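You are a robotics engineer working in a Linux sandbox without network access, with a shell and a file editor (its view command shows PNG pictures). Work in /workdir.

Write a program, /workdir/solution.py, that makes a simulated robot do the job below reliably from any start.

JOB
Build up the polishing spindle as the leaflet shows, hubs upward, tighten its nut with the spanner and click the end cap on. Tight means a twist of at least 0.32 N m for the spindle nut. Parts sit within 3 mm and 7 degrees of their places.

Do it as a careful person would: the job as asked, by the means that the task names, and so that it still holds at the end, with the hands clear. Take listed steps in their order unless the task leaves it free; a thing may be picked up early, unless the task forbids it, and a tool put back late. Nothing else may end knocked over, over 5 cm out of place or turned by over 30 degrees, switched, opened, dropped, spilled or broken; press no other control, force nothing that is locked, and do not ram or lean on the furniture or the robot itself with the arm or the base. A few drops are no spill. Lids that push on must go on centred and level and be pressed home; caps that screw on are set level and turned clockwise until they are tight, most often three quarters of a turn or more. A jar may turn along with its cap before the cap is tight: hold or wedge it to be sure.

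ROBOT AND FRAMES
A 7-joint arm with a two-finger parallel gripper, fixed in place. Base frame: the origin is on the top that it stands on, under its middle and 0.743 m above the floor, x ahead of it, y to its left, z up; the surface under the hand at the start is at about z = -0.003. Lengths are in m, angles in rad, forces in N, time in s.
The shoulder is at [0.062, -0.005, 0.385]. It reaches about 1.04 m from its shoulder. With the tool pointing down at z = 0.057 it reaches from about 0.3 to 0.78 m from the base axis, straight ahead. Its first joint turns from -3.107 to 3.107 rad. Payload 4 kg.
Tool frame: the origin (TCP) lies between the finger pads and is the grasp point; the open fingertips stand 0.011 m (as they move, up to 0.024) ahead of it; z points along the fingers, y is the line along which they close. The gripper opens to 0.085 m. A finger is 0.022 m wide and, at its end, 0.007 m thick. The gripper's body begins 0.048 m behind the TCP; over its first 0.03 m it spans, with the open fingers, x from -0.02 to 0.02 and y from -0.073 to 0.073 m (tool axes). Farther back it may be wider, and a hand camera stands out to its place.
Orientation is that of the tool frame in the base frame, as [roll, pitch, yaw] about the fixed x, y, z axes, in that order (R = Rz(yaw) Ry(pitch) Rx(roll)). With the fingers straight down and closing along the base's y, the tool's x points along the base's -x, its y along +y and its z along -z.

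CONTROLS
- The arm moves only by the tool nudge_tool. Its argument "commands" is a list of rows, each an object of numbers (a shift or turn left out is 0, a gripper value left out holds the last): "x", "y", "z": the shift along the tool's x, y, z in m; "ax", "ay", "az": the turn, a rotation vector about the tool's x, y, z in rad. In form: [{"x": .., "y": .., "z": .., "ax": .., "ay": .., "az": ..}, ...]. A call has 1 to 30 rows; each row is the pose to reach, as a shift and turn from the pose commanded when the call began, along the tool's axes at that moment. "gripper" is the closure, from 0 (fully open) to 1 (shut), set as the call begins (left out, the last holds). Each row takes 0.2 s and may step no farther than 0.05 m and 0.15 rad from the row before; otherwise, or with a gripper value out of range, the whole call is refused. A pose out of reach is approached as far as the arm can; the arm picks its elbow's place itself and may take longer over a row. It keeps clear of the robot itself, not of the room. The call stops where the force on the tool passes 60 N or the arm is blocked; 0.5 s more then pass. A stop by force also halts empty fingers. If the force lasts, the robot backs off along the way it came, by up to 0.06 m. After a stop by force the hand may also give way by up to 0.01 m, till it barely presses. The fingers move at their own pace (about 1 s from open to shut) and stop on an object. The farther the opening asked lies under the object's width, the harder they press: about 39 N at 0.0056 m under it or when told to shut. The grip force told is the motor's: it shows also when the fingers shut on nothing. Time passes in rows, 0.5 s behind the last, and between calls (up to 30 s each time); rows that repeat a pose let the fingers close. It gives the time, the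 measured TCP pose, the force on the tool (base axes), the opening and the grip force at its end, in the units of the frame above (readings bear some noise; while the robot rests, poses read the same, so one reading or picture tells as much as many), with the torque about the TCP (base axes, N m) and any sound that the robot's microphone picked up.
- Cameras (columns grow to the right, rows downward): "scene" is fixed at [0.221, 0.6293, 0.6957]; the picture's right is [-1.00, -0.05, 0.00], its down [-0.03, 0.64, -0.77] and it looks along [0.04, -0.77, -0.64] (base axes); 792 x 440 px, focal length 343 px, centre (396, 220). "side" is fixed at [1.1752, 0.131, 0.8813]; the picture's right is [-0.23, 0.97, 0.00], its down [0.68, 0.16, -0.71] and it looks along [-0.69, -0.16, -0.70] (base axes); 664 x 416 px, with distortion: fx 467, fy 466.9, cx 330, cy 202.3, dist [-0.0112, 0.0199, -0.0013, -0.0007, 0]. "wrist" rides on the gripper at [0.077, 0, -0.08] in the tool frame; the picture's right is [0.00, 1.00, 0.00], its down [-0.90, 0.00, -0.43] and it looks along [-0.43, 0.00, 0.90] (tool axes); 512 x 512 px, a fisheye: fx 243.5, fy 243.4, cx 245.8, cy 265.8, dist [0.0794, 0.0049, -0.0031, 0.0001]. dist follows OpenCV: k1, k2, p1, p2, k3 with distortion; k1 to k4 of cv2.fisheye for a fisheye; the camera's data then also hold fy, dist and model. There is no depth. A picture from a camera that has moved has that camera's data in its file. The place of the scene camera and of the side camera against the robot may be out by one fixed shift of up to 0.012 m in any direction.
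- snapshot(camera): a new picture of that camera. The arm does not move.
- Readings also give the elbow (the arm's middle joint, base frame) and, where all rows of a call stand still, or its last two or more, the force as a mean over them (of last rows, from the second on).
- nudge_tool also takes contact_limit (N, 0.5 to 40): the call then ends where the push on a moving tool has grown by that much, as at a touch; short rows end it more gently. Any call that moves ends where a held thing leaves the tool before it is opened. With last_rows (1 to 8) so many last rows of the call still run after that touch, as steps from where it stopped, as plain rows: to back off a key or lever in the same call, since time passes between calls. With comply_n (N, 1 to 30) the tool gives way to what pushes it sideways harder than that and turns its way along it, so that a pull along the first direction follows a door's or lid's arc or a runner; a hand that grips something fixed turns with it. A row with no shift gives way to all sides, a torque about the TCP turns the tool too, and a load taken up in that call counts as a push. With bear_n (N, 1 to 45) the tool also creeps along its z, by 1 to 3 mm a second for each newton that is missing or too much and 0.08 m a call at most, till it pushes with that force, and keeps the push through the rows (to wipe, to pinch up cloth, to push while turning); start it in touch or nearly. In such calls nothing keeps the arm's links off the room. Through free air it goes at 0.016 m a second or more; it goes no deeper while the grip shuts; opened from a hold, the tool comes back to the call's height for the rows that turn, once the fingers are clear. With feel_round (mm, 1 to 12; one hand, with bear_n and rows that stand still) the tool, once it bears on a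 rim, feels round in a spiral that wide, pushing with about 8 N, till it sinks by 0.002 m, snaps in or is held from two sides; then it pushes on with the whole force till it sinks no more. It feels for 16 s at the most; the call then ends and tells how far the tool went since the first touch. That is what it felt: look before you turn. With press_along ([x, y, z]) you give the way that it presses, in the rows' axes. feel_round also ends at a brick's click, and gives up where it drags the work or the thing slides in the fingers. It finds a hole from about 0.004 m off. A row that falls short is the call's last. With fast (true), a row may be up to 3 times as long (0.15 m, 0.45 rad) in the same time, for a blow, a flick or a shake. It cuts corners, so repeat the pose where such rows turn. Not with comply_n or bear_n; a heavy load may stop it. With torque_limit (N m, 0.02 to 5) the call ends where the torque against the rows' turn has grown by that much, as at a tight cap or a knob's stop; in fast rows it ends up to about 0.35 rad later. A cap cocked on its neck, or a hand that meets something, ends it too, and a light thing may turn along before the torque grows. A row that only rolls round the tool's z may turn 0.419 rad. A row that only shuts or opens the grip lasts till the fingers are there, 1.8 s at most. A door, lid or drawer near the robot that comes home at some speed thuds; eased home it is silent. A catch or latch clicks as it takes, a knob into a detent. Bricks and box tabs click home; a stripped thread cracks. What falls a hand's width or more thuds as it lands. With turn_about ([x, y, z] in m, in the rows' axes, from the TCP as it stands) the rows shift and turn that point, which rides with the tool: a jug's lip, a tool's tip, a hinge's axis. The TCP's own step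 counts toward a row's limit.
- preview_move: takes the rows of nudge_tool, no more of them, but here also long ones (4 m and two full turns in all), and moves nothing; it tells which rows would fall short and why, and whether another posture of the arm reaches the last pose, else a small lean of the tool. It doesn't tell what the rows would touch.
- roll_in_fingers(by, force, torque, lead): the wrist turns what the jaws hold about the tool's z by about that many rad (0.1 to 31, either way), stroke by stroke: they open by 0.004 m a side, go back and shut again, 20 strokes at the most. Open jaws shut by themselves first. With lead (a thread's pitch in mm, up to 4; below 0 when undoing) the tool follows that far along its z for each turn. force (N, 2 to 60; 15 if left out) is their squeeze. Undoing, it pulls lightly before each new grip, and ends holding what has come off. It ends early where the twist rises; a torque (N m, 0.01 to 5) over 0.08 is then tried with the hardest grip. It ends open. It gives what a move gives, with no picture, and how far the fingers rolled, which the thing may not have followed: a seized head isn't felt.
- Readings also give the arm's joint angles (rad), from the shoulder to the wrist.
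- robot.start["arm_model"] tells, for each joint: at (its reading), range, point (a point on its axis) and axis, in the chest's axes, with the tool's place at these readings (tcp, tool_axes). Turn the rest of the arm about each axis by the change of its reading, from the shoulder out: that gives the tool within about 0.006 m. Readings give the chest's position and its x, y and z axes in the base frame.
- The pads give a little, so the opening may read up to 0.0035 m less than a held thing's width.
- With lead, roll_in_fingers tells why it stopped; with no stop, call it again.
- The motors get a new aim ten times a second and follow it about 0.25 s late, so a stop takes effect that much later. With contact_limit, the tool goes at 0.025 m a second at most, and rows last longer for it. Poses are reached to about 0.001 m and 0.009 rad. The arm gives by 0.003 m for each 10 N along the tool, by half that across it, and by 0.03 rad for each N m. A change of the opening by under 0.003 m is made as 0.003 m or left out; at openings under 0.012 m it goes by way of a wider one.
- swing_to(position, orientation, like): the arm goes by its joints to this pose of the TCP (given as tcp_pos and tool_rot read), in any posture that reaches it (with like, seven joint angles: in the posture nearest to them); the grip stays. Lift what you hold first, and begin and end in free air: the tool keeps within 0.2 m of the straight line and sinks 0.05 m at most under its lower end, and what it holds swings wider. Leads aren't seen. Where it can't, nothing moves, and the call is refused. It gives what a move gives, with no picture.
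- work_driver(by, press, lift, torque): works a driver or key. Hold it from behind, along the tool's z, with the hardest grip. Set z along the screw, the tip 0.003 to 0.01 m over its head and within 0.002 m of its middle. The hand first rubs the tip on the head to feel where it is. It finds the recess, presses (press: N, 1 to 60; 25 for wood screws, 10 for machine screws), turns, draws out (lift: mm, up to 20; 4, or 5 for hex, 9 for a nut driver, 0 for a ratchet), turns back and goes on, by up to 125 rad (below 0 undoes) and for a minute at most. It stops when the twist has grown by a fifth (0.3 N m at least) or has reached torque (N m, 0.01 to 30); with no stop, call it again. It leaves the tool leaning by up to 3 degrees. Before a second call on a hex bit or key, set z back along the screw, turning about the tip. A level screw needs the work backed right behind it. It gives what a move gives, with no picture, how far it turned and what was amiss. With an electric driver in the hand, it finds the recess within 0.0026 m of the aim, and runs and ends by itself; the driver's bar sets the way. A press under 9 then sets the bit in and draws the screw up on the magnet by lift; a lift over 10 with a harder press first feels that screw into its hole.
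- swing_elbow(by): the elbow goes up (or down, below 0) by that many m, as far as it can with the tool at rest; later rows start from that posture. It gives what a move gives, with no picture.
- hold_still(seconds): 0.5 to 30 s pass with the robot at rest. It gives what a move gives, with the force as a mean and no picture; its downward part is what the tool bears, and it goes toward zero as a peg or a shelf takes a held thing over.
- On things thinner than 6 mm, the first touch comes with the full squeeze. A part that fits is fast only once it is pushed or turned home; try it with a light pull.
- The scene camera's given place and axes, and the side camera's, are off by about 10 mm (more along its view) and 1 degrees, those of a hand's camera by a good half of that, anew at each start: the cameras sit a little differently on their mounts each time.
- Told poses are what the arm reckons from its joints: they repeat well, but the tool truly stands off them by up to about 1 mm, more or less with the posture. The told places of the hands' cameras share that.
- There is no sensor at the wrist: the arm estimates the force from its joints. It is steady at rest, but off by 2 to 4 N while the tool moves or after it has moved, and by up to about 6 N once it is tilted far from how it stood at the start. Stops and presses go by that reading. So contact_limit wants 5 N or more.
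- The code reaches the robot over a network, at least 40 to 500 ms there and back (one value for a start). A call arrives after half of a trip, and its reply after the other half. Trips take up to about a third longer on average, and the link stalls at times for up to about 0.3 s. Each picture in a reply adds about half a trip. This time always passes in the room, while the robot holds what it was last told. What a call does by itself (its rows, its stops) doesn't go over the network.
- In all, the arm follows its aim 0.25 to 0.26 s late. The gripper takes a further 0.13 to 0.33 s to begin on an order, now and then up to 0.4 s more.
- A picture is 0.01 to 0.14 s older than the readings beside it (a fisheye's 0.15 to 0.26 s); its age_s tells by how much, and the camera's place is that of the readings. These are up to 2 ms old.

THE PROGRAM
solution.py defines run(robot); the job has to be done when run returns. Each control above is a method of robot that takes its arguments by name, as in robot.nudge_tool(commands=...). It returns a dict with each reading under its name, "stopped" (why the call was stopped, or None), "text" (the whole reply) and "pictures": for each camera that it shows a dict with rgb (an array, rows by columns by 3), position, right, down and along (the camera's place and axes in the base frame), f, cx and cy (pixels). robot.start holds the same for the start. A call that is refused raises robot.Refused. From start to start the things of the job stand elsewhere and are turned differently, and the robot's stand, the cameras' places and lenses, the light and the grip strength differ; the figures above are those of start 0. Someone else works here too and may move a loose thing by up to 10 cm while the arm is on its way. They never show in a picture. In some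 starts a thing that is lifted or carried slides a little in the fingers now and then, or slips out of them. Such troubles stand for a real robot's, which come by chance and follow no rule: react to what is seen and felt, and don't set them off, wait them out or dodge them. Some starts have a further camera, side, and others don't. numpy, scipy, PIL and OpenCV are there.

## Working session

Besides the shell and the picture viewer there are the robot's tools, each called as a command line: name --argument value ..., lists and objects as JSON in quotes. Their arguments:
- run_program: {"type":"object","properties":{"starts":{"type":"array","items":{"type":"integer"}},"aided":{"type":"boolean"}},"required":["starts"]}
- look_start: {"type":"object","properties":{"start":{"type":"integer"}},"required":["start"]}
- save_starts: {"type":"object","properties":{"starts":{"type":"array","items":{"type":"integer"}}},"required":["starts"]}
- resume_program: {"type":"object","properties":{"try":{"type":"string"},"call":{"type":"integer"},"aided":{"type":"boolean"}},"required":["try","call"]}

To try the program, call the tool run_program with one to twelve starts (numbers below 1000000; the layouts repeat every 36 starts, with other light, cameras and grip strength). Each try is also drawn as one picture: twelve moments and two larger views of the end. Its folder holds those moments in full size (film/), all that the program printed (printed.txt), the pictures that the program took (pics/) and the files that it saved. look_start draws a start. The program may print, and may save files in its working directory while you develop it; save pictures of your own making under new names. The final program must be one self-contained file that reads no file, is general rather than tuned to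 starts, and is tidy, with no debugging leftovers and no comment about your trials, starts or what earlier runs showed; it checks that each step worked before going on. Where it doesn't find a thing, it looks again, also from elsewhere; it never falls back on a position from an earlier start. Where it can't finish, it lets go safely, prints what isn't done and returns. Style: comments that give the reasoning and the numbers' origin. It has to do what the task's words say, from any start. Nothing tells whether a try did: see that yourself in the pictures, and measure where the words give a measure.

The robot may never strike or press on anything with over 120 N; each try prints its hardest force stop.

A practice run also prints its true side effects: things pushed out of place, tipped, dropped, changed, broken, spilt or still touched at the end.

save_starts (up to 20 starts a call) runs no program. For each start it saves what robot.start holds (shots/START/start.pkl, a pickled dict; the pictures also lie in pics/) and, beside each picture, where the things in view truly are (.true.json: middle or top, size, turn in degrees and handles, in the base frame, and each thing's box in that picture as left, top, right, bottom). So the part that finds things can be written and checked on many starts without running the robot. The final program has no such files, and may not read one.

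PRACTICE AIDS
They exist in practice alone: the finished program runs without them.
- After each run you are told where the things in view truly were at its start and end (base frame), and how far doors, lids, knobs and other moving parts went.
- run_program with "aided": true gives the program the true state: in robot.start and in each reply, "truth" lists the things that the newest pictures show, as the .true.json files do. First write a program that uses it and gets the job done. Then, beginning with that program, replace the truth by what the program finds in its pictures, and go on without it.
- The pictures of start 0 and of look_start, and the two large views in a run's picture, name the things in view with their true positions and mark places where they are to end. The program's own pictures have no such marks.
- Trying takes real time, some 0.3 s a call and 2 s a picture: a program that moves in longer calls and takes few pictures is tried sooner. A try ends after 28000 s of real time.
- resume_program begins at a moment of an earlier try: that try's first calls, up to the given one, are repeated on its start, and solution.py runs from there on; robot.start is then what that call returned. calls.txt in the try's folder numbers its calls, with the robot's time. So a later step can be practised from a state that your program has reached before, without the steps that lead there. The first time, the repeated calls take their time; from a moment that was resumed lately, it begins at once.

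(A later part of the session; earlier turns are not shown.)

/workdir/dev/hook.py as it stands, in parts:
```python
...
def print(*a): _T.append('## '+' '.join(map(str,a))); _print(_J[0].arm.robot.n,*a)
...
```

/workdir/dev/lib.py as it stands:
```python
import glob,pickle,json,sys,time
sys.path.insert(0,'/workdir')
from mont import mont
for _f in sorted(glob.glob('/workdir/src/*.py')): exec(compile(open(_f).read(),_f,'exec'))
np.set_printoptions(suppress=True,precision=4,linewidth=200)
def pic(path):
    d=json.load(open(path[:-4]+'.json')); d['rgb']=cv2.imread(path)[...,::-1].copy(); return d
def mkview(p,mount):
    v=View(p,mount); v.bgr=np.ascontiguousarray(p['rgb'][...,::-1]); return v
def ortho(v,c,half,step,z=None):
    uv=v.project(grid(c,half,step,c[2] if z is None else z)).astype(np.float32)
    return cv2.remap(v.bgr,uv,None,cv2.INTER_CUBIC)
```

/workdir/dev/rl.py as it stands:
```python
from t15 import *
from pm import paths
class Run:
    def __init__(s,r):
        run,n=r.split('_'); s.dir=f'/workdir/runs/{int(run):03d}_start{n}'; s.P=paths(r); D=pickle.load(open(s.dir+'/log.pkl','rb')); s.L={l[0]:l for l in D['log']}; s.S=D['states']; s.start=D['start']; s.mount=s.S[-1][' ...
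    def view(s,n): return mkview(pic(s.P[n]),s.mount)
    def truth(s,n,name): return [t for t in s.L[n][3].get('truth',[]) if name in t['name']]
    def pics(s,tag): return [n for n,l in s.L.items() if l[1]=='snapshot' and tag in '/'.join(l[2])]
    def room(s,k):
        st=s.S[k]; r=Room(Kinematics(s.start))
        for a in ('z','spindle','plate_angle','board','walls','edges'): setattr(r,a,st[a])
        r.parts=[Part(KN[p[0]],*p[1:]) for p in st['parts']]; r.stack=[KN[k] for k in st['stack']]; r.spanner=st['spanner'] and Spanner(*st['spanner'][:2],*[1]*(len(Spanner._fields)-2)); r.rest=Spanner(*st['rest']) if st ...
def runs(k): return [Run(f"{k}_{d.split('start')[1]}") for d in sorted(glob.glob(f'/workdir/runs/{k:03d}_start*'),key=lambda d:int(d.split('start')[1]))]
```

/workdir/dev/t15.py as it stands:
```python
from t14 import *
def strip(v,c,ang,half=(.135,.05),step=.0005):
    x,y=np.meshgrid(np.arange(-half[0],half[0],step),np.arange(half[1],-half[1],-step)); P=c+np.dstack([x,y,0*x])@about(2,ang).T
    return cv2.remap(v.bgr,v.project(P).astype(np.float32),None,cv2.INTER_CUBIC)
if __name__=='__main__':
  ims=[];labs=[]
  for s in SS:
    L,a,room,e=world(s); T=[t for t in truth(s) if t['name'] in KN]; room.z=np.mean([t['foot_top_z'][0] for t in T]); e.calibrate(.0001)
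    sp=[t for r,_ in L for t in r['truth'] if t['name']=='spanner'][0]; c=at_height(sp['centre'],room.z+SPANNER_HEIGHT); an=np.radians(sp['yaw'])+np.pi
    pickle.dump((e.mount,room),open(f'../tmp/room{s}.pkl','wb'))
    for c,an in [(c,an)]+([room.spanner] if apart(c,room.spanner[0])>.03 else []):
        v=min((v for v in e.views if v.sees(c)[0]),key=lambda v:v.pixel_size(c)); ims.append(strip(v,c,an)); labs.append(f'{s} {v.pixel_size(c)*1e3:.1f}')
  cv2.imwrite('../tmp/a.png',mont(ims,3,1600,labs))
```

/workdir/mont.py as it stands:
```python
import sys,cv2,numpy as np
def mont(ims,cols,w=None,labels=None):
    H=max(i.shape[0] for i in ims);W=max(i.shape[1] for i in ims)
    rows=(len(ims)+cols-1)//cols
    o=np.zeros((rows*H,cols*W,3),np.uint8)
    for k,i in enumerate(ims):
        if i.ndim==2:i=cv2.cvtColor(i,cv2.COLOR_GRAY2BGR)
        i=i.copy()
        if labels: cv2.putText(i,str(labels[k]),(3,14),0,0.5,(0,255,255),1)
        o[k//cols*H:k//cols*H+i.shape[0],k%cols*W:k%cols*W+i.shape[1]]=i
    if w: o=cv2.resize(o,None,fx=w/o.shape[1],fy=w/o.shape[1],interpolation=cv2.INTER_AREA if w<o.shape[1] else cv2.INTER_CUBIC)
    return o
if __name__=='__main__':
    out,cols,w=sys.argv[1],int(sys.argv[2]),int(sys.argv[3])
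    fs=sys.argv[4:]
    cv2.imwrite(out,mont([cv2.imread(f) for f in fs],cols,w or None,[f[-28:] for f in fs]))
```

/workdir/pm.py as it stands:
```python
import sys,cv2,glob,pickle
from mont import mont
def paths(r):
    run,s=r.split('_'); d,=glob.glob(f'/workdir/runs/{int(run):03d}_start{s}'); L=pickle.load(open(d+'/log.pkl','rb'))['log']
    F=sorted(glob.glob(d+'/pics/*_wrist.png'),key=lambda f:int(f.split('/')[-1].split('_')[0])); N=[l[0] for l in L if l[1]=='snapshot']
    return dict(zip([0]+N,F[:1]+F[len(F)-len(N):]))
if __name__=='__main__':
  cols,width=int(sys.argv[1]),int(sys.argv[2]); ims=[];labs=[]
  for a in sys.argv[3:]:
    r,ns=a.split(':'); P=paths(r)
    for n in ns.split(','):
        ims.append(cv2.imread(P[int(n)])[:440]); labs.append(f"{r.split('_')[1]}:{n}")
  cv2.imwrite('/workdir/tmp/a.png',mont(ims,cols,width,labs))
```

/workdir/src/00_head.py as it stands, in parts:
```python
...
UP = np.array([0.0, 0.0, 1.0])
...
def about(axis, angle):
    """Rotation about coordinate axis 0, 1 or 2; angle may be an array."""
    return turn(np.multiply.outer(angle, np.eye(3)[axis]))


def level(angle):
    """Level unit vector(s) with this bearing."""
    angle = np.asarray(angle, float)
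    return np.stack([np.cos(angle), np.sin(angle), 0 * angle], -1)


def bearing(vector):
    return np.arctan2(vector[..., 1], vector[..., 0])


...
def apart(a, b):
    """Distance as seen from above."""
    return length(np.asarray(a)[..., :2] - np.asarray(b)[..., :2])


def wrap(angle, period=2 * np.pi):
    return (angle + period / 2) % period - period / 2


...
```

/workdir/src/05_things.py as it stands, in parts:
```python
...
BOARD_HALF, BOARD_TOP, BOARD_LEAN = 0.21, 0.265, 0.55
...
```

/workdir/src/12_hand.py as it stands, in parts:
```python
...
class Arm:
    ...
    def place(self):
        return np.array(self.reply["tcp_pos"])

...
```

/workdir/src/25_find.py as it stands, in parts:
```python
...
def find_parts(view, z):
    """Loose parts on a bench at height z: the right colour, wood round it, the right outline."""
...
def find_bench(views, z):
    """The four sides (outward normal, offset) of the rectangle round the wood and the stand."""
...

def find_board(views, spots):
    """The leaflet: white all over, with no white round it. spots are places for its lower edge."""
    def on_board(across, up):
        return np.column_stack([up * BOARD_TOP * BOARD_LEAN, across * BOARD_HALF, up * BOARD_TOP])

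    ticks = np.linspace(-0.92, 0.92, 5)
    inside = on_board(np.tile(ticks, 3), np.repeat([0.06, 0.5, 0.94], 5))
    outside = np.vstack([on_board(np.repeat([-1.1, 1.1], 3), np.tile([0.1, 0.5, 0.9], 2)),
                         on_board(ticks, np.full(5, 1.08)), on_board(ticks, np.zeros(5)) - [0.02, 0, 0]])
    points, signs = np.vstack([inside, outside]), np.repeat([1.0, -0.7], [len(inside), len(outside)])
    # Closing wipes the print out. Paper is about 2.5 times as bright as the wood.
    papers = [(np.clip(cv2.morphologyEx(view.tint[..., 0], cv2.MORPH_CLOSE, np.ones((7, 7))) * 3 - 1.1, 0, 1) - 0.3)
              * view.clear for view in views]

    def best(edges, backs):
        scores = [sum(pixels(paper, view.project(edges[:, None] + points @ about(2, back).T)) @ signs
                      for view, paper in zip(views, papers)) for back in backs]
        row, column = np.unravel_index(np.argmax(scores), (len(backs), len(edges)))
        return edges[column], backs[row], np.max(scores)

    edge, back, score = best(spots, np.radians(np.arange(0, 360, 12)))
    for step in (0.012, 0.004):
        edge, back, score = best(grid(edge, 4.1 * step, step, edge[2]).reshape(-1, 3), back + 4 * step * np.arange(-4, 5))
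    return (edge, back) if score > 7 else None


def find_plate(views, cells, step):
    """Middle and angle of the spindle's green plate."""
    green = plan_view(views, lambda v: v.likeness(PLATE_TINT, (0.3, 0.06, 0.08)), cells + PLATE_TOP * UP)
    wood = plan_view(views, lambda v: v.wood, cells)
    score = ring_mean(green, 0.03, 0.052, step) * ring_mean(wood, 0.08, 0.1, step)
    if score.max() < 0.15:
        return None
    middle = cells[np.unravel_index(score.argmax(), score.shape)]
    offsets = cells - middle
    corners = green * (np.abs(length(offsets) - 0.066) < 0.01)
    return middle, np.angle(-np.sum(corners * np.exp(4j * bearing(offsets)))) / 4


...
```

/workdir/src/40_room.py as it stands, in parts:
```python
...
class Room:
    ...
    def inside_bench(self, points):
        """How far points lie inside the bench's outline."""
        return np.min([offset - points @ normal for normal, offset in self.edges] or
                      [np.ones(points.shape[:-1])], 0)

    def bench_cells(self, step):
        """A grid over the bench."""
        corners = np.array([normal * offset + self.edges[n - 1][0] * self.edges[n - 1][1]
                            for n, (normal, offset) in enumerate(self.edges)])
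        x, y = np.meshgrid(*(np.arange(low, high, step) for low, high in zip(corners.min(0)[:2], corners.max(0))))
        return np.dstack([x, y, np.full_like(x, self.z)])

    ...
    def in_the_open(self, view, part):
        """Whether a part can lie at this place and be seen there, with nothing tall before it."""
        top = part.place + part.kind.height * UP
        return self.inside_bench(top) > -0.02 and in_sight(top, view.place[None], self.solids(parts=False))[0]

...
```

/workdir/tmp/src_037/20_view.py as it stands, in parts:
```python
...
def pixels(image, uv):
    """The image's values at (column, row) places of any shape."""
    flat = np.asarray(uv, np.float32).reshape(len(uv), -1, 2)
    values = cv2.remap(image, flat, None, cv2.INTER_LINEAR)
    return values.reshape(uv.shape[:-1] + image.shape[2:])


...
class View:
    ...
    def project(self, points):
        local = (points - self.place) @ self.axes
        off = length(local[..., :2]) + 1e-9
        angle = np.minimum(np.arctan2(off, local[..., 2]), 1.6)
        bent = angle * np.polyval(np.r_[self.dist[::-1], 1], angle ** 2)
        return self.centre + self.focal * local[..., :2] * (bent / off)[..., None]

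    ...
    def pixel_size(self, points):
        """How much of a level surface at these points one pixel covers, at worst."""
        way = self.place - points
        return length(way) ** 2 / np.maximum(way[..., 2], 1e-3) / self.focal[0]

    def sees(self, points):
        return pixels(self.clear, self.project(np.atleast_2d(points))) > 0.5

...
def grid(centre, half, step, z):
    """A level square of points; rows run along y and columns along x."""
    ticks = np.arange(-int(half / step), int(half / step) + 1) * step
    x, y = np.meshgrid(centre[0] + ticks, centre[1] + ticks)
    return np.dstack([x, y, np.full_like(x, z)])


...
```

```bash
cd /workdir; grep -n "passed its limit" runs/040_start8/trace.txt | cut -c1-150 | awk 'NR<6 || NR%8==0'; sed -n '/^59[0-9] /,/^68[0-9] /p' runs/040_start8/trace.txt | grep -v PIC | cut -c1-170 | head -60; cd dev; python - <<'E'
from rl import *
r=Run('40_8'); c=np.array([.258,-.092,r.z]); ims=[];labs=[]
for n in [0]+r.pics('survey')+[n for n in r.pics('sweep') if n<600]:
    v=r.view(n)
    if v.sees(c)[0] and v.pixel_size(c)<.003:
        P=[p for p in find_parts(v,r.z) if apart(p.place,c)<.02]; room=r.room(14)
        print(n,v.place.round(2),round(v.pixel_size(c)*1e3,1),[(p.kind.name,round(p.score,2),room.in_the_open(v,p)) for p in P])
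        ims.append(cv2.resize(ortho(v,c+.01*UP,.06,.0005),(300,300))); labs.append(n)
print(room.inside_bench(c),room.edges,room.board)
cv2.imwrite('../tmp/a.png',mont(ims,6,1500,labs))
E
```

```text
612:655 1374 look/travel/swing/swing_toward [194.2 -541.3 200.7] F[3 1 1] o85.1 the force on the tool passed its limit at 74  
624:671 1403 look/travel/swing/swing_toward [634.3 -417.2 220.8] F[-0 -1 4] o85.7 the force on the tool passed its limit at 81  
625:672 1410 look/travel/swing/swing_toward [463.3 -234.5 235.0] F[-5 -3 5] o86.0 the force on the tool passed its limit at 67  
626:673 1413 look/travel/swing/swing_toward [464.8 -292.0 222.6] F[-2 1 5] o85.7 the force on the tool passed its limit at 66  
734:812 1781 look/travel/swing/swing_toward [296.1 -598.8 207.6] F[-1 6 11] o84.0 the force on the tool passed its limit at 73  
778:873 1908 look/travel/swing/swing_toward [-18.1 -290.4 373.5] F[0 0 2] o84.8 the force on the tool passed its limit at 74  
936:1074 2439 look/travel/swing/swing_toward [47.1 -355.1 473.0] F[0 2 2] o85.1 the force on the tool passed its limit at 60  
954:1092 2488 look/travel/swing/swing_toward [-256.1 -4.9 249.4] F[9 1 5] o85.7 the force on the tool passed its limit at 70  
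964:1102 2506 look/travel/swing/swing_toward [-264.2 -14.4 255.2] F[1 1 4] o85.1 the force on the tool passed its limit at 60  
988:1129 2571 look/travel/swing/swing_toward [385.0 -804.2 154.9] F[2 7 3] o85.7 the force on the tool passed its limit at 63  
1069:1233 2830 look/travel/swing/swing_toward [-77.1 -211.8 337.7] F[2 1 3] o85.1 the force on the tool passed its limit at 60  
1111:1280 2952 look/travel/swing/swing_toward [-67.7 -201.0 351.5] F[-1 0 3] o84.8 the force on the tool passed its limit at 81  
1211:1405 3244 look/travel/swing/swing_toward [-13.9 -312.2 287.1] F[-0 -1 2] o84.8 the force on the tool passed its limit at 60  
1314:1533 3564 look/travel/swing/swing_toward [387.8 -796.8 211.0] F[-2 3 3] o85.1 the force on the tool passed its limit at 71  
1499:1761 4124 look/travel/swing/swing_toward [152.5 -463.2 270.1] F[5 6 5] o84.8 the force on the tool passed its limit at 78  
590 1235 look/travel/swing/swing_toward [-110.2 -9.2 299.7] F[-1 -3 0] o85.1  
591 1236 look/travel/swing/swing_toward [-238.5 39.3 380.2] F[0 -2 1] o84.8  
594 1244 look/travel/swing/swing_toward [-123.8 0.1 510.1] F[-1 -1 2] o85.1  
595 1247 look/travel/swing/swing_toward [34.2 -211.4 495.8] F[-1 -0 0] o85.1  
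596 1251 look/travel/swing/swing_toward [300.1 -99.0 487.8] F[-0 -3 -0] o84.8  
597 1256 look/travel/swing/swing_toward [593.3 -120.9 197.5] F[-1 -2 -1] o84.8  
600 1262 look/travel/swing/swing_toward [172.2 -295.8 408.3] F[1 -1 -0] o85.1  
603 1268 look/travel/swing/swing_toward [7.7 -215.4 407.4] F[-1 0 0] o85.1  
606 1275 look/travel/swing/swing_toward [275.8 -313.9 379.9] F[-1 -1 2] o84.8  
607 1278 look/travel/swing/swing_toward [433.3 -212.3 197.7] F[-1 -0 1] o84.8  
610 1283 look/travel/swing/swing_toward [620.2 -213.0 197.6] F[0 -0 2] o84.8  
613 1291 look/travel/swing/swing_toward [186.9 -428.4 407.2] F[-1 -2 0] o84.8  
616 1298 look/travel/swing/swing_toward [543.9 -562.3 352.6] F[-1 2 3] o84.8  
617 1301 look/travel/swing/swing_toward [472.5 -372.8 177.0] F[-1 1 4] o84.8  
620 1310 look/travel/swing/swing_toward [709.3 -274.0 199.8] F[3 -8 23] o85.1  
621 1313 look/travel/swing/swing_toward [785.6 -229.5 196.9] F[-1 0 1] o84.8  
624 1318 look/travel/swing/swing_toward [635.2 -412.8 197.1] F[0 -2 1] o84.8  
627 1323 look/travel/swing/swing_toward [287.6 -634.9 195.9] F[12 2 -1] o84.8  
630 1329 look/travel/swing/swing_toward [757.6 -388.4 176.1] F[-1 -1 1] o84.8  
633 1334 look/travel/swing/swing_toward [453.6 -619.8 198.4] F[-0 -2 1] o85.1  
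636 1342 look/travel/swing/swing_toward [530.7 -621.2 176.6] F[0 0 1] o84.8  
639 1346 look/travel/swing/swing_toward [392.3 -768.8 176.2] F[19 23 5] o82.3  
642 1351 look/travel/swing/swing_toward [315.0 -681.3 188.6] F[41 5 10] o80.9  
645 1356 look/travel/swing/swing_toward [410.1 -733.7 176.5] F[0 0 1] o84.8  
648 1363 look/travel/swing/swing_toward [316.4 -534.5 288.4] F[1 0 2] o85.1  
651 1367 look/travel/swing/swing_toward [357.7 -535.5 380.5] F[-2 0 -0] o85.1  
652 1369 look/travel/swing/swing_toward [484.1 -534.9 197.6] F[-1 -0 0] o85.1  
655 1374 look/travel/swing/swing_toward [194.2 -541.3 200.7] F[3 1 1] o85.1 the force on the tool passed its limit at 74  
656 1376 look/travel/swing/swing_toward [321.8 -561.0 381.0] F[-1 -1 2] o84.8  
657 1378 look/travel/swing/swing_toward [621.7 -518.8 175.9] F[0 -1 0] o84.8  
660 1384 look/travel/swing/swing_toward [292.9 -332.8 408.7] F[-1 -1 -1] o85.1  
663 1388 look/travel/swing/swing_toward [473.1 -340.0 197.2] F[-0 -0 0] o84.8  
666 1393 look/travel/swing/swing_toward [342.4 -387.8 380.2] F[-0 -2 0] o85.1  
667 1395 look/travel/swing/swing_toward [83.9 -334.2 287.7] F[-0 -0 2] o85.1  
670 1401 look/travel/swing/swing_toward [507.0 -395.3 310.0] F[0 -1 -0] o85.1  
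671 1403 look/travel/swing/swing_toward [634.3 -417.2 220.8] F[-0 -1 4] o85.7 the force on the tool passed its limit at 81  
672 1410 look/travel/swing/swing_toward [463.3 -234.5 235.0] F[-5 -3 5] o86.0 the force on the tool passed its limit at 67  
673 1413 look/travel/swing/swing_toward [464.8 -292.0 222.6] F[-2 1 5] o85.7 the force on the tool passed its limit at 66  
674 1418 look/travel/swing/swing_toward [824.5 -323.0 230.0] F[-20 -2 49] o86.5  
677 1423 look/travel/swing/swing_toward [296.0 -495.6 317.2] F[-0 0 0] o85.1  
678 1425 look/travel/swing/swing_toward [117.0 -368.9 310.3] F[0 -0 1] o85.1  
679 1429 look/travel/swing/swing_toward [62.4 -147.4 407.2] F[-2 0 0] o84.8  
3 [ 0.33 -0.1   0.54] 2.3 [('spindle nut', np.float64(0.35), np.False_)]
6 [ 0.3  -0.12  0.54] 2.3 [('spindle nut', np.float64(0.41), np.False_)]
12 [ 0.38 -0.21  0.41] 2.0 [('spindle nut', np.float64(0.51), np.False_)]
15 [ 0.23 -0.02  0.41] 1.8 [('spindle nut', np.float64(0.54), np.False_)]
22 [ 0.52 -0.12  0.2 ] 2.2 [('spindle nut', np.float64(0.35), np.False_)]
26 [0.47 0.08 0.2 ] 2.3 [('spindle nut', np.float64(0.44), np.False_)]
29 [0.4  0.11 0.17] 2.2 [('spindle nut', np.float64(0.48), np.False_)]
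334 [0.24 0.07 0.25] 1.5 [('spindle nut', np.float64(0.76), np.False_)]
337 [0.19 0.19 0.27] 2.4 [('spindle nut', np.float64(0.61), np.False_)]
342 [ 0.42 -0.27  0.38] 2.2 [('spindle nut', np.float64(0.5), np.False_)]
352 [ 0.22 -0.27  0.5 ] 2.3 [('spindle nut', np.float64(0.4), np.False_)]
359 [0.1  0.17 0.28] 2.5 [('spindle nut', np.float64(0.54), np.False_)]
378 [ 0.03 -0.27  0.38] 2.5 [('spindle nut', np.float64(0.51), np.False_)]
451 [ 0.32 -0.37  0.5 ] 2.8 [('spindle nut', np.float64(0.41), np.False_)]
459 [ 0.12 -0.37  0.5 ] 2.8 [('spindle nut', np.float64(0.26), np.False_)]
465 [ 0.32 -0.18  0.38] 1.7 [('spindle nut', np.float64(0.62), np.False_)]
491 [ 0.32 -0.05  0.28] 1.2 [('spindle nut', np.float64(0.74), np.False_)]
497 [0.52 0.03 0.29] 2.4 []
506 [0.09 0.22 0.28] 2.9 [('spindle nut', np.float64(0.42), np.False_)]
511 [0.32 0.23 0.29] 2.7 [('spindle nut', np.float64(0.46), np.False_)]
567 [0.42 0.12 0.38] 2.4 [('spindle nut', np.float64(0.39), np.False_)]
577 [ 0.23 -0.07  0.38] 1.6 [('spindle nut', np.float64(0.6), np.False_)]
581 [ 0.02 -0.07  0.5 ] 2.5 [('spindle nut', np.float64(0.36), np.False_)]
585 [ 0.43 -0.07  0.38] 1.9 [('spindle nut', np.float64(0.57), np.False_)]
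0.41183557995537423 [(array([0.788 , 0.6157, 0.    ]), np.float64(0.5585014986559479)), (array([-0.6157,  0.788 ,  0.    ]), np.float64(0.3422916096165118)), (array([-0.788 , -0.6157,  0.    ]), np.float64(0.2694253200898478)), (array([ 0.6157, -0.788 ,  0.    ]), np.float64(0.9599073903467592))] (array([ 0.361 , -0.2363, -0.007 ]), np.float64(3.7379111843077517))
```

View /workdir/tmp/a.png

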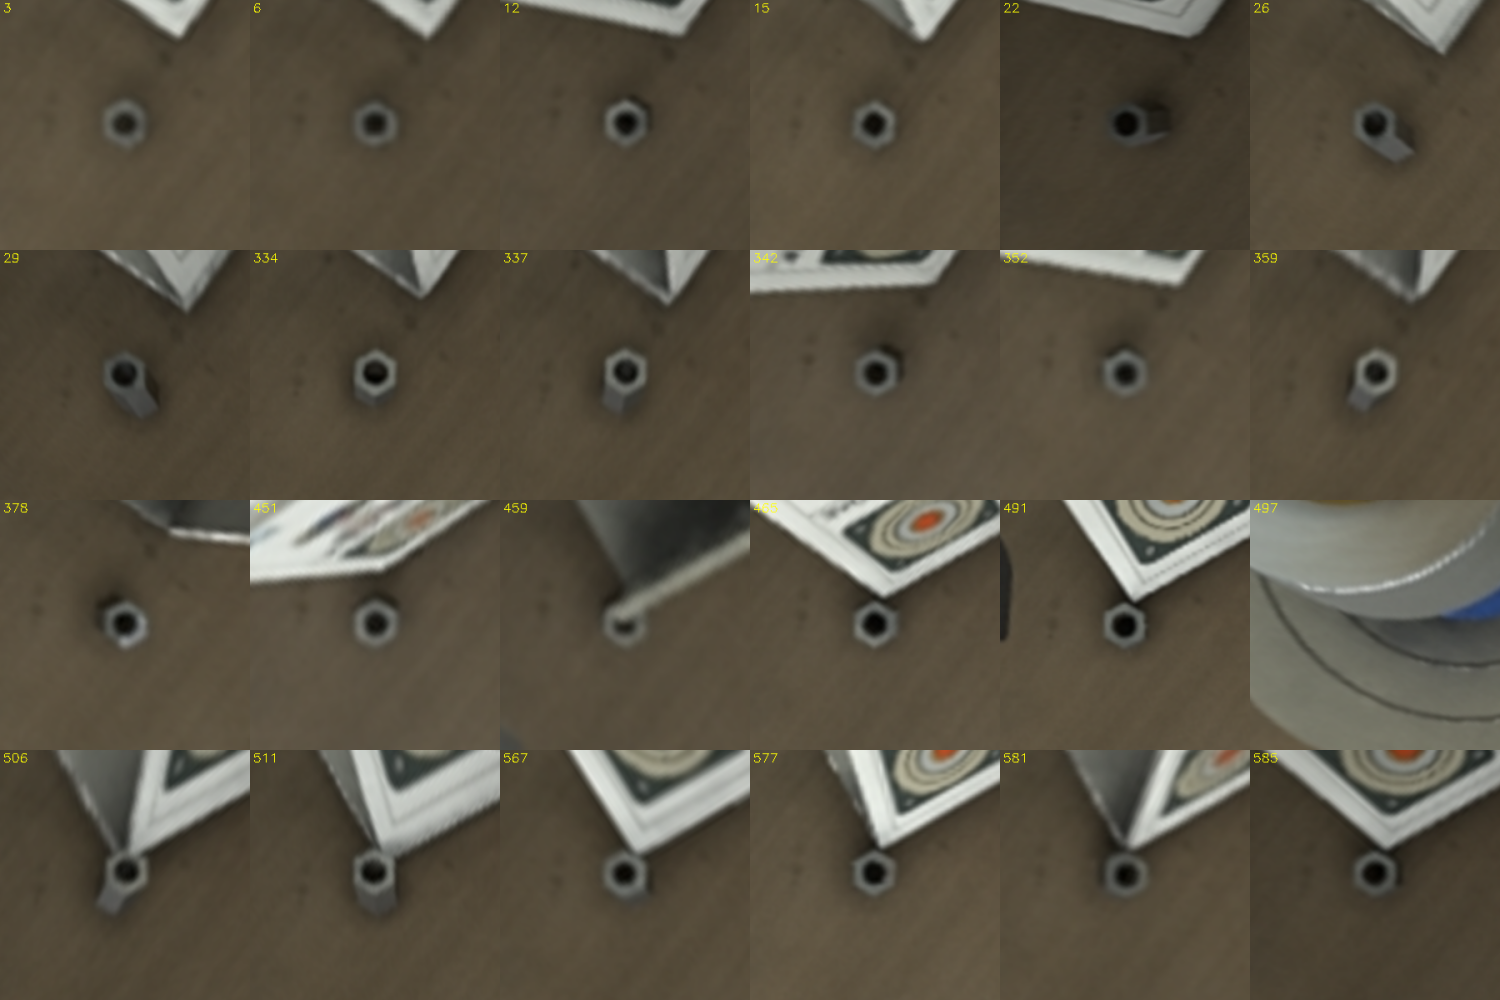

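View /workdir/runs/040_start8/film.png

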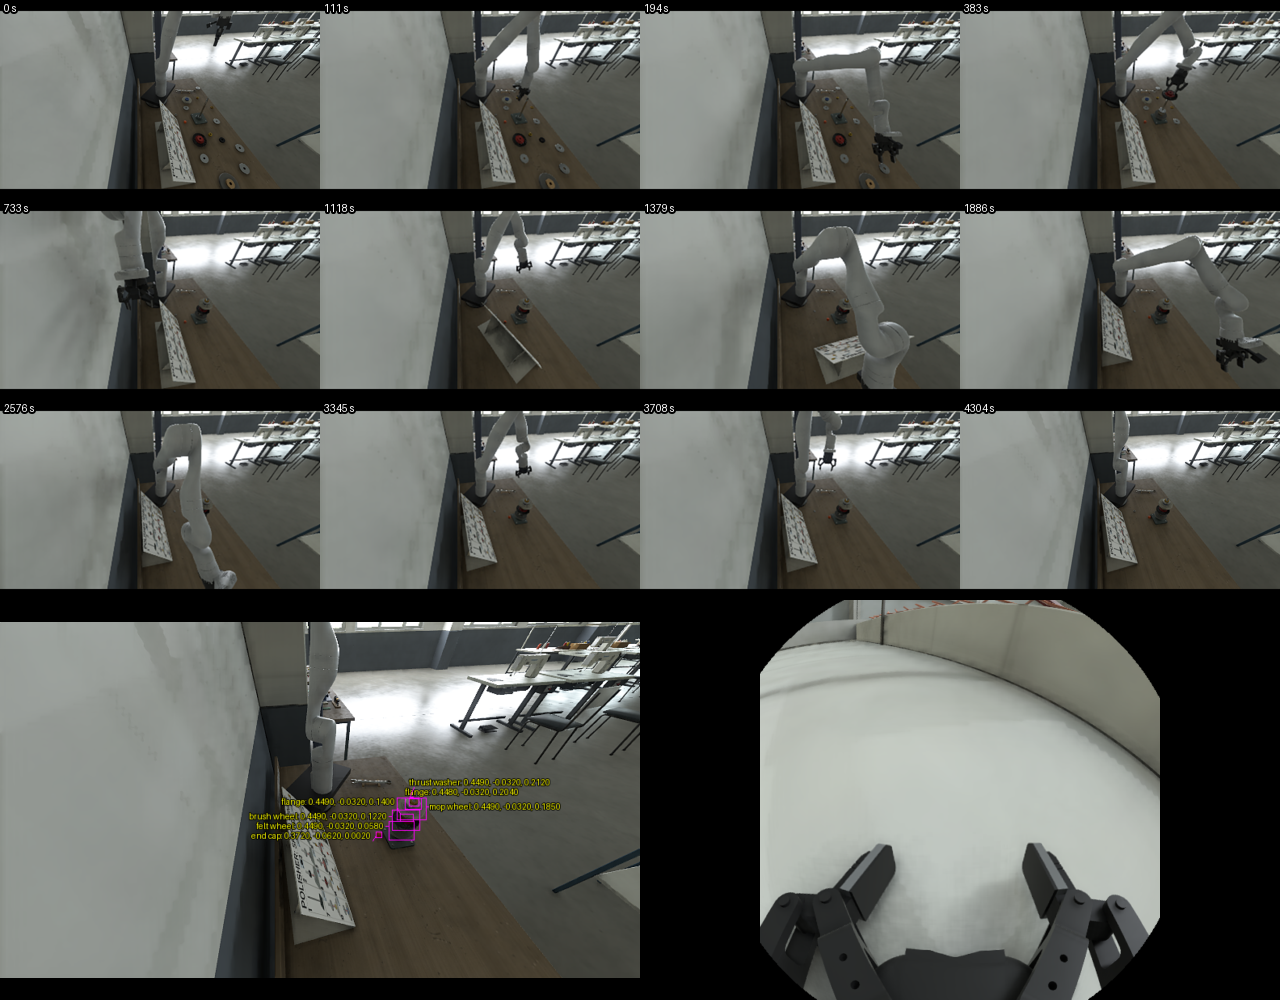

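```bash
cd /workdir/dev; cat > t64.py <<'E'
from rl import *
def true_board(r):
    T=[t for l in [(0,0,0,r.start)]+list(r.L.values())[:320] for t in l[3].get('truth',[]) if t['name']=='leaflet']
    return T[0] if T else None
def err(b,t):
    if b is None: return None
    back=np.radians(t['yaw']+90); d=(b[0]+.1*level(b[1])-t['centre'])@about(2,back)
    return (round(d[0]*1e3),round(d[1]*1e3),round(np.degrees(wrap(b[1]-back))))
if __name__=='__main__':
  for r in runs(40)+runs(37)+runs(35)+runs(30):
    t=true_board(r)
    if t: print(r.name,err(r.S[0]['board'],t),err(r.S[1]['board'],t),t['size'],t['foot_top_z'])
    else: print(r.name,None)
  print(t)
E
python t64.py
```

```text
40_1 (1, 6, 1) (0, 6, 1) [0.42, 0.193, 0.265] [-0.002, 0.264]
40_5 (-1, -1, -1) (-2, -1, -1) [0.42, 0.193, 0.265] [-0.008, 0.258]
40_8 (0, 6, -1) (1, -84, -1) [0.42, 0.193, 0.265] [-0.007, 0.258]
40_9 (5, 9, -1) (5, 9, -1) [0.42, 0.193, 0.265] [-0.007, 0.259]
40_11 (-2, -13, 0) (-2, -13, 0) [0.42, 0.193, 0.265] [-0.004, 0.261]
40_19 (0, -15, 0) (0, -15, 0) [0.42, 0.193, 0.265] [-0.003, 0.263]
40_22 (1, -87, -1) (2, -58, -3) [0.42, 0.193, 0.265] [-0.007, 0.258]
40_23 (-1, -12, 1) (-1, -12, 1) [0.42, 0.193, 0.265] [-0.002, 0.263]
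40_26 (1, 3, -1) (1, 2, -2) [0.42, 0.193, 0.265] [-0.004, 0.261]
40_32 (3, 8, 0) (3, 2, -1) [0.42, 0.193, 0.265] [-0.006, 0.259]
40_34 (-4, -7, 0) (-4, -7, 0) [0.42, 0.193, 0.265] [-0.004, 0.261]
40_35 (-3, -7, -1) (-3, -7, -1) [0.42, 0.193, 0.265] [-0.004, 0.261]
37_3 (-1, -14, 0) (-1, -14, 0) [0.42, 0.193, 0.265] [-0.002, 0.263]
37_19 (2, -15, 0) (0, -15, 0) [0.42, 0.193, 0.265] [-0.003, 0.263]
37_22 (-1, -9, -1) (-1, -9, -1) [0.42, 0.193, 0.265] [-0.007, 0.258]
37_26 (-1, 3, -1) (-1, 3, -1) [0.42, 0.193, 0.265] [-0.004, 0.261]
37_27 (-2, -13, -1) (-2, -13, -1) [0.42, 0.193, 0.265] [-0.01, 0.256]
37_28 (-1, -6, -2) (-1, -6, -2) [0.42, 0.193, 0.265] [-0.001, 0.264]
37_29 (4, 4, -2) (4, 4, -2) [0.42, 0.193, 0.265] [-0.007, 0.258]
37_30 (0, -17, -1) (-1, 0, -1) [0.42, 0.193, 0.265] [-0.01, 0.256]
37_31 (-2, -15, 1) (-2, -15, 1) [0.42, 0.193, 0.265] [-0.008, 0.258]
37_32 (3, 11, 0) (3, 11, 0) [0.42, 0.193, 0.265] [-0.006, 0.259]
37_33 (0, -13, -1) (0, -13, -1) [0.42, 0.193, 0.265] [-0.001, 0.264]
37_34 (-5, -6, 0) (-3, -13, 1) [0.42, 0.193, 0.265] [-0.004, 0.261]
35_12 (-3, -10, 0) (-4, -11, 0) [0.42, 0.193, 0.265] [-0.001, 0.264]
35_13 (-1, -16, 0) (-1, -16, 0) [0.42, 0.193, 0.265] [-0.007, 0.258]
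35_15 (0, -9, 0) (0, -9, 0) [0.42, 0.193, 0.265] [-0.009, 0.257]
35_16 (-1, 6, -1) (-3, -15, 0) [0.42, 0.193, 0.265] [-0.006, 0.259]
35_18 (0, -1, -1) (0, -1, -1) [0.42, 0.193, 0.265] [-0.004, 0.261]
35_19 (3, -9, -1) (3, -9, -1) [0.42, 0.193, 0.265] [-0.003, 0.263]
35_20 (1, 7, -1) (1, 4, -1) [0.42, 0.193, 0.265] [0.0, 0.265]
35_21 (-3, -15, 0) (-3, -15, 0) [0.42, 0.193, 0.265] [-0.01, 0.256]
35_22 (2, -4, -1) (2, -4, -1) [0.42, 0.193, 0.265] [-0.007, 0.258]
35_23 (-2, -15, 1) (-2, -15, 1) [0.42, 0.193, 0.265] [-0.002, 0.263]
35_24 (0, -6, -1) (0, -5, -1) [0.42, 0.193, 0.265] [-0.007, 0.259]
35_25 (-2, 5, -1) (3, 9, -2) [0.42, 0.193, 0.265] [-0.001, 0.264]
30_0 (-1, -16, -2) (-1, -15, -2) [0.42, 0.193, 0.265] [-0.003, 0.262]
30_2 (-3, -5, -1) (-1, -9, -2) [0.42, 0.193, 0.265] [-0.002, 0.263]
30_4 (-1, -7, -1) (-1, -8, -1) [0.42, 0.193, 0.265] [-0.007, 0.258]
30_5 (3, 10, -1) (3, 10, -1) [0.42, 0.193, 0.265] [-0.008, 0.258]
30_6 (-1, 7, -1) (-1, 7, -1) [0.42, 0.193, 0.265] [-0.003, 0.262]
30_7 (0, -13, 0) (-1, -14, 0) [0.42, 0.193, 0.265] [-0.007, 0.259]
30_8 (-1, -8, 0) (-1, -8, 0) [0.42, 0.193, 0.265] [-0.007, 0.258]
30_9 (-2, -16, 0) (5, 10, -1) [0.42, 0.193, 0.265] [-0.007, 0.259]
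30_10 (3, 11, -2) (3, 11, -2) [0.42, 0.193, 0.265] [-0.009, 0.256]
30_11 (-2, -14, 0) (-2, -14, 0) [0.42, 0.193, 0.265] [-0.004, 0.261]
30_14 (0, -10, -1) (0, -10, -1) [0.42, 0.193, 0.265] [-0.008, 0.257]
30_17 (2, -1, -2) (2, -1, -2) [0.42, 0.193, 0.265] [-0.001, 0.264]
{'name': 'leaflet', 'centre': [0.815, -0.39, 0.132], 'size': [0.42, 0.193, 0.265], 'yaw': -178.0, 'tilt': 0, 'foot_top_z': [-0.001, 0.264]}
```

```bash
cd /workdir/dev; python - <<'E'
f='/workdir/src/25_find.py'; s=open(f).read()
a=s.index('def find_board'); b=s.index('def find_plate')
s=s[:a]+'''def find_board(views, spots):
    """The leaflet: white all over, with no white round it. spots are places for its lower edge."""
    # Closing wipes the print out. Paper is about 2.5 times as bright as the wood.
    papers = [(np.clip(cv2.morphologyEx(view.tint[..., 0], cv2.MORPH_CLOSE, np.ones((7, 7))) * 3 - 1.1, 0, 1) - 0.3)
              * view.clear for view in views]

    def on_board(across, up):
        return np.column_stack([up * BOARD_TOP * BOARD_LEAN, across * BOARD_HALF, up * BOARD_TOP])

    def best(edges, backs, margin):
        """The best of these poses, judged at points that lie a share margin inside and outside its rim."""
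        ticks = np.linspace(margin - 1, 1 - margin, 5)
        inside = on_board(np.tile(ticks, 3), np.repeat([0.06, 0.5, 0.94], 5))
        outside = np.vstack([on_board(np.repeat([-1, 1], 3) * (1 + margin), np.tile([0.1, 0.5, 0.9], 2)),
                             on_board(ticks, np.full(5, 1.08)), on_board(ticks, np.zeros(5)) - [0.02, 0, 0]])
        points, signs = np.vstack([inside, outside]), np.repeat([1.0, -0.7], [len(inside), len(outside)])
        scores = [sum(pixels(paper, view.project(edges[:, None] + points @ about(2, back).T)) @ signs
                      for view, paper in zip(views, papers)) for back in backs]
        row, column = np.unravel_index(np.argmax(scores), (len(backs), len(edges)))
        return edges[column], backs[row], np.max(scores)

    edge, back, score = best(spots, np.radians(np.arange(0, 360, 12)), 0.09)
    # A shift along its length costs little score, so the wide search is made more than once.
    for step, margin in [(0.012, 0.09)] * 2 + [(0.004, 0.05), (0.002, 0.03)]:
        edge, back, score = best(grid(edge, 4.1 * step, step, edge[2]).reshape(-1, 3), back + 4 * step * np.arange(-4, 5), margin)
        edge, back, score = best(edge + np.outer(step * np.arange(-25, 26), level(back + np.pi / 2)), [back], margin)
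    return (edge, back) if score > 7 else None


'''+s[b:]
open(f,'w').write(s)
E
cat > t65.py <<'E'
from t64 import *
from multiprocessing import Pool
import lib
src=open('/workdir/src/25_find.py').read().replace('return (edge, back) if score > 7 else None','return edge,back,score'); exec(src,lib.__dict__)
def job(name):
    r=Run(name); t=true_board(r); room=r.room(1); out=[]
    for k,m,z in ((7,np.zeros(6),-.005),(11,r.mount,r.z)):
        r.mount=m; room.z=z; V=[r.view(n) for n in [0]+r.pics('survey')][:k]
        spots=room.bench_cells(.03); b=lib.find_board(V,spots[room.inside_bench(spots)>.05]); out.append((err(b,t),round(b[2])))
    return name,out
if __name__=='__main__':
    cv2.setNumThreads(1)
    print('; '.join(str(x) for x in Pool(2).map(job,[r.name for r in runs(40)+runs(37)+runs(35)+runs(30)])))
E
time python t65.py
```

```text
('40_1', [((3, -5, 1), 38), ((0, -5, 1), 47)]); ('40_5', [((7, 3, -1), 43), ((-3, 0, -1), 62)]); ('40_8', [((10, -7, -1), 35), ((0, 0, 0), 51)]); ('40_9', [((13, -3, 0), 32), ((1, -4, 0), 43)]); ('40_11', [((2, -2, -1), 45), ((0, -6, -1), 53)]); ('40_19', [((9, 4, 0), 35), ((1, -3, 0), 44)]); ('40_22', [((1, -3, 1), 35), ((0, -4, 0), 45)]); ('40_23', [((17, 1, 1), 40), ((0, -3, 0), 52)]); ('40_26', [((0, 2, -1), 32), ((-2, -1, -1), 48)]); ('40_32', [((-1, 5, -1), 25), ((1, -4, 0), 36)]); ('40_34', [((3, -4, 0), 34), ((-1, -1, -1), 50)]); ('40_35', [((-1, 0, 0), 36), ((-4, -3, 0), 44)]); ('37_3', [((6, 7, 2), 43), ((-1, -2, -1), 51)]); ('37_19', [((7, 3, 0), 35), ((1, -1, 0), 42)]); ('37_22', [((-1, -3, 0), 35), ((1, -2, -1), 45)]); ('37_26', [((-1, 3, -1), 32), ((-1, -2, -2), 49)]); ('37_27', [((10, -6, -1), 43), ((-2, -4, -1), 58)]); ('37_28', [((3, -6, -1), 43), ((-1, 0, -1), 61)]); ('37_29', [((9, -13, 1), 35), ((-1, -1, -1),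 48)]); ('37_30', [((8, -5, 2), 43), ((-1, -2, -1), 55)]); ('37_31', [((8, 1, 1), 32), ((-2, -3, 0), 42)]); ('37_32', [((-1, 5, 0), 24), ((1, -3, 0), 36)]); ('37_33', [((11, 3, -1), 39), ((-1, -2, 0), 55)]); ('37_34', [((6, -9, -1), 34), ((-2, -2, -1), 47)]); ('35_12', [((10, -12, 0), 21), ((1, -6, 1), 39)]); ('35_13', [((4, -4, -1), 35), ((-1, -6, -1), 45)]); ('35_15', [((4, -8, 1), 26), ((0, -4, 1), 36)]); ('35_16', [((2, 0, -1), 47), ((-2, -5, -1), 58)]); ('35_18', [((7, -7, 0), 28), ((0, -5, -1), 37)]); ('35_19', [((9, 4, 0), 34), ((0, -1, 0), 44)]); ('35_20', [((-4, -1, 0), 38), ((1, 1, -1), 54)]); ('35_21', [((1, -5, -2), 35), ((1, -4, 0), 45)]); ('35_22', [((2, -2, 1), 35), ((0, -5, 0), 45)]); ('35_23', [((15, 0, 1), 40), ((0, -1, 0), 50)]); ('35_24', [((1, -3, -1), 54), ((-1, 2, 0), 67)]); ('35_25', [((2, 9, 1), 51), ((1, 0, -2), 66)]); ('30_0', [((10, -2, 0), 31), ((0, -5, -1), 41)]); ('30_2', [((8, 2, 2), 33), ((-2, -1, -1), 46)]); ('30_4', [((14, 0, 4), 17), ((-2, -4, -1), 24)]); ('30_5', [((6, -9, 1), 45), ((-2, 1, -1), 64)]); ('30_6', [((-2, 2, 1), 41), ((-2, -2, -1), 60)]); ('30_7', [((7, -4, -1), 46), ((1, -6, 0), 52)]); ('30_8', [((8, -7, -1), 36), ((0, 1, 0), 51)]); ('30_9', [((13, -4, 0), 35), ((-1, -4, -1), 42)]); ('30_10', [((-1, -4, -2), 40), ((1, -1, -1), 54)]); ('30_11', [((2, -3, -1), 45), ((0, -5, -1), 53)]); ('30_14', [((0, -4, -1), 39), ((-2, -4, -1), 47)]); ('30_17', [((10, 0, 0), 36), ((0, -1, -1), 46)])
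real	1m49.078s
user	3m6.941s
sys	0m7.265s
```

```bash
cd /workdir/dev; python - <<'E'
from rl import *
r=Run('40_8')
print([(round(np.degrees(bearing(n))),round(float(o),3)) for n,o in r.S[14]['edges']],[(round(np.degrees(bearing(n))),round(float(o),3)) for n,o in r.S[15]['edges']],[(round(np.degrees(bearing(n))),round(float(o),3)) for n,o in r.S[15]['walls']])
V=[r.view(n) for n in [0]+r.pics('survey')]; size=lambda e:sum(o for _,o in e); e=find_bench(V,r.z)
for n in r.pics('sweep')[:150]:
    v=r.view(n); f=find_bench(V+[v],r.z)
    if size(f)>size(e)+.03: V.append(v); e=f; print(n,[(round(np.degrees(bearing(n))),round(float(o),3)) for n,o in e])
last=None
for n,l in r.L.items():
    t=[x for x in l[3].get('truth',[]) if x['name']=='leaflet']
    if t and n<700 and l[1]=='snapshot' and (last is None or apart(t[0]['centre'],last)>.004): last=t[0]['centre']; print(n,last,t[0]['yaw'],t[0]['tilt'])
k=0
for n,l in r.L.items():
    if l[1]=='swing_to' and l[3]['stopped']:
        k+=1
        if k%6==1: print(n,np.round(r.L[n-1][3]['joint angles'],1),np.round(l[4]['like'],1),np.round(l[3]['joint angles'],1),np.round(l[4]['position'],2),l[3]['stopped'][38:70])
E
```

```text
[(38, 0.559), (128, 0.342), (-142, 0.269), (-52, 0.96)] [(38, 0.559), (128, 0.342), (-142, 0.392), (-52, 1.009)] [(-142, 0.352), (-52, 1.089), (128, 0.422)]
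619 [(38, 0.559), (128, 0.342), (-142, 0.301), (-52, 0.96)]
837 [(38, 0.559), (128, 0.342), (-142, 0.301), (-52, 0.993)]
842 [(38, 0.559), (128, 0.342), (-142, 0.392), (-52, 1.009)]
3 [0.327, -0.361, 0.125] 125.0 0
432 [0.415, -0.323, 0.125] 150.0 0
451 [0.38, -0.314, 0.125] 146.0 0
455 [0.4, -0.297, 0.125] 151.0 0
462 [0.397, -0.292, 0.125] 150.0 0
619 [0.404, -0.224, 0.125] 155.0 0
623 [0.598, -0.3, 0.125] -132.0 0
626 [0.575, -0.294, 0.125] -136.0 0
632 [0.571, -0.294, 0.125] -137.0 0
676 [0.767, -0.272, 0.125] 164.0 0
686 [0.604, -0.425, 0.125] 143.0 0Traceback (most recent call last):
  File "<stdin>", line 16, in <module>
KeyError: 'joint angles'
```

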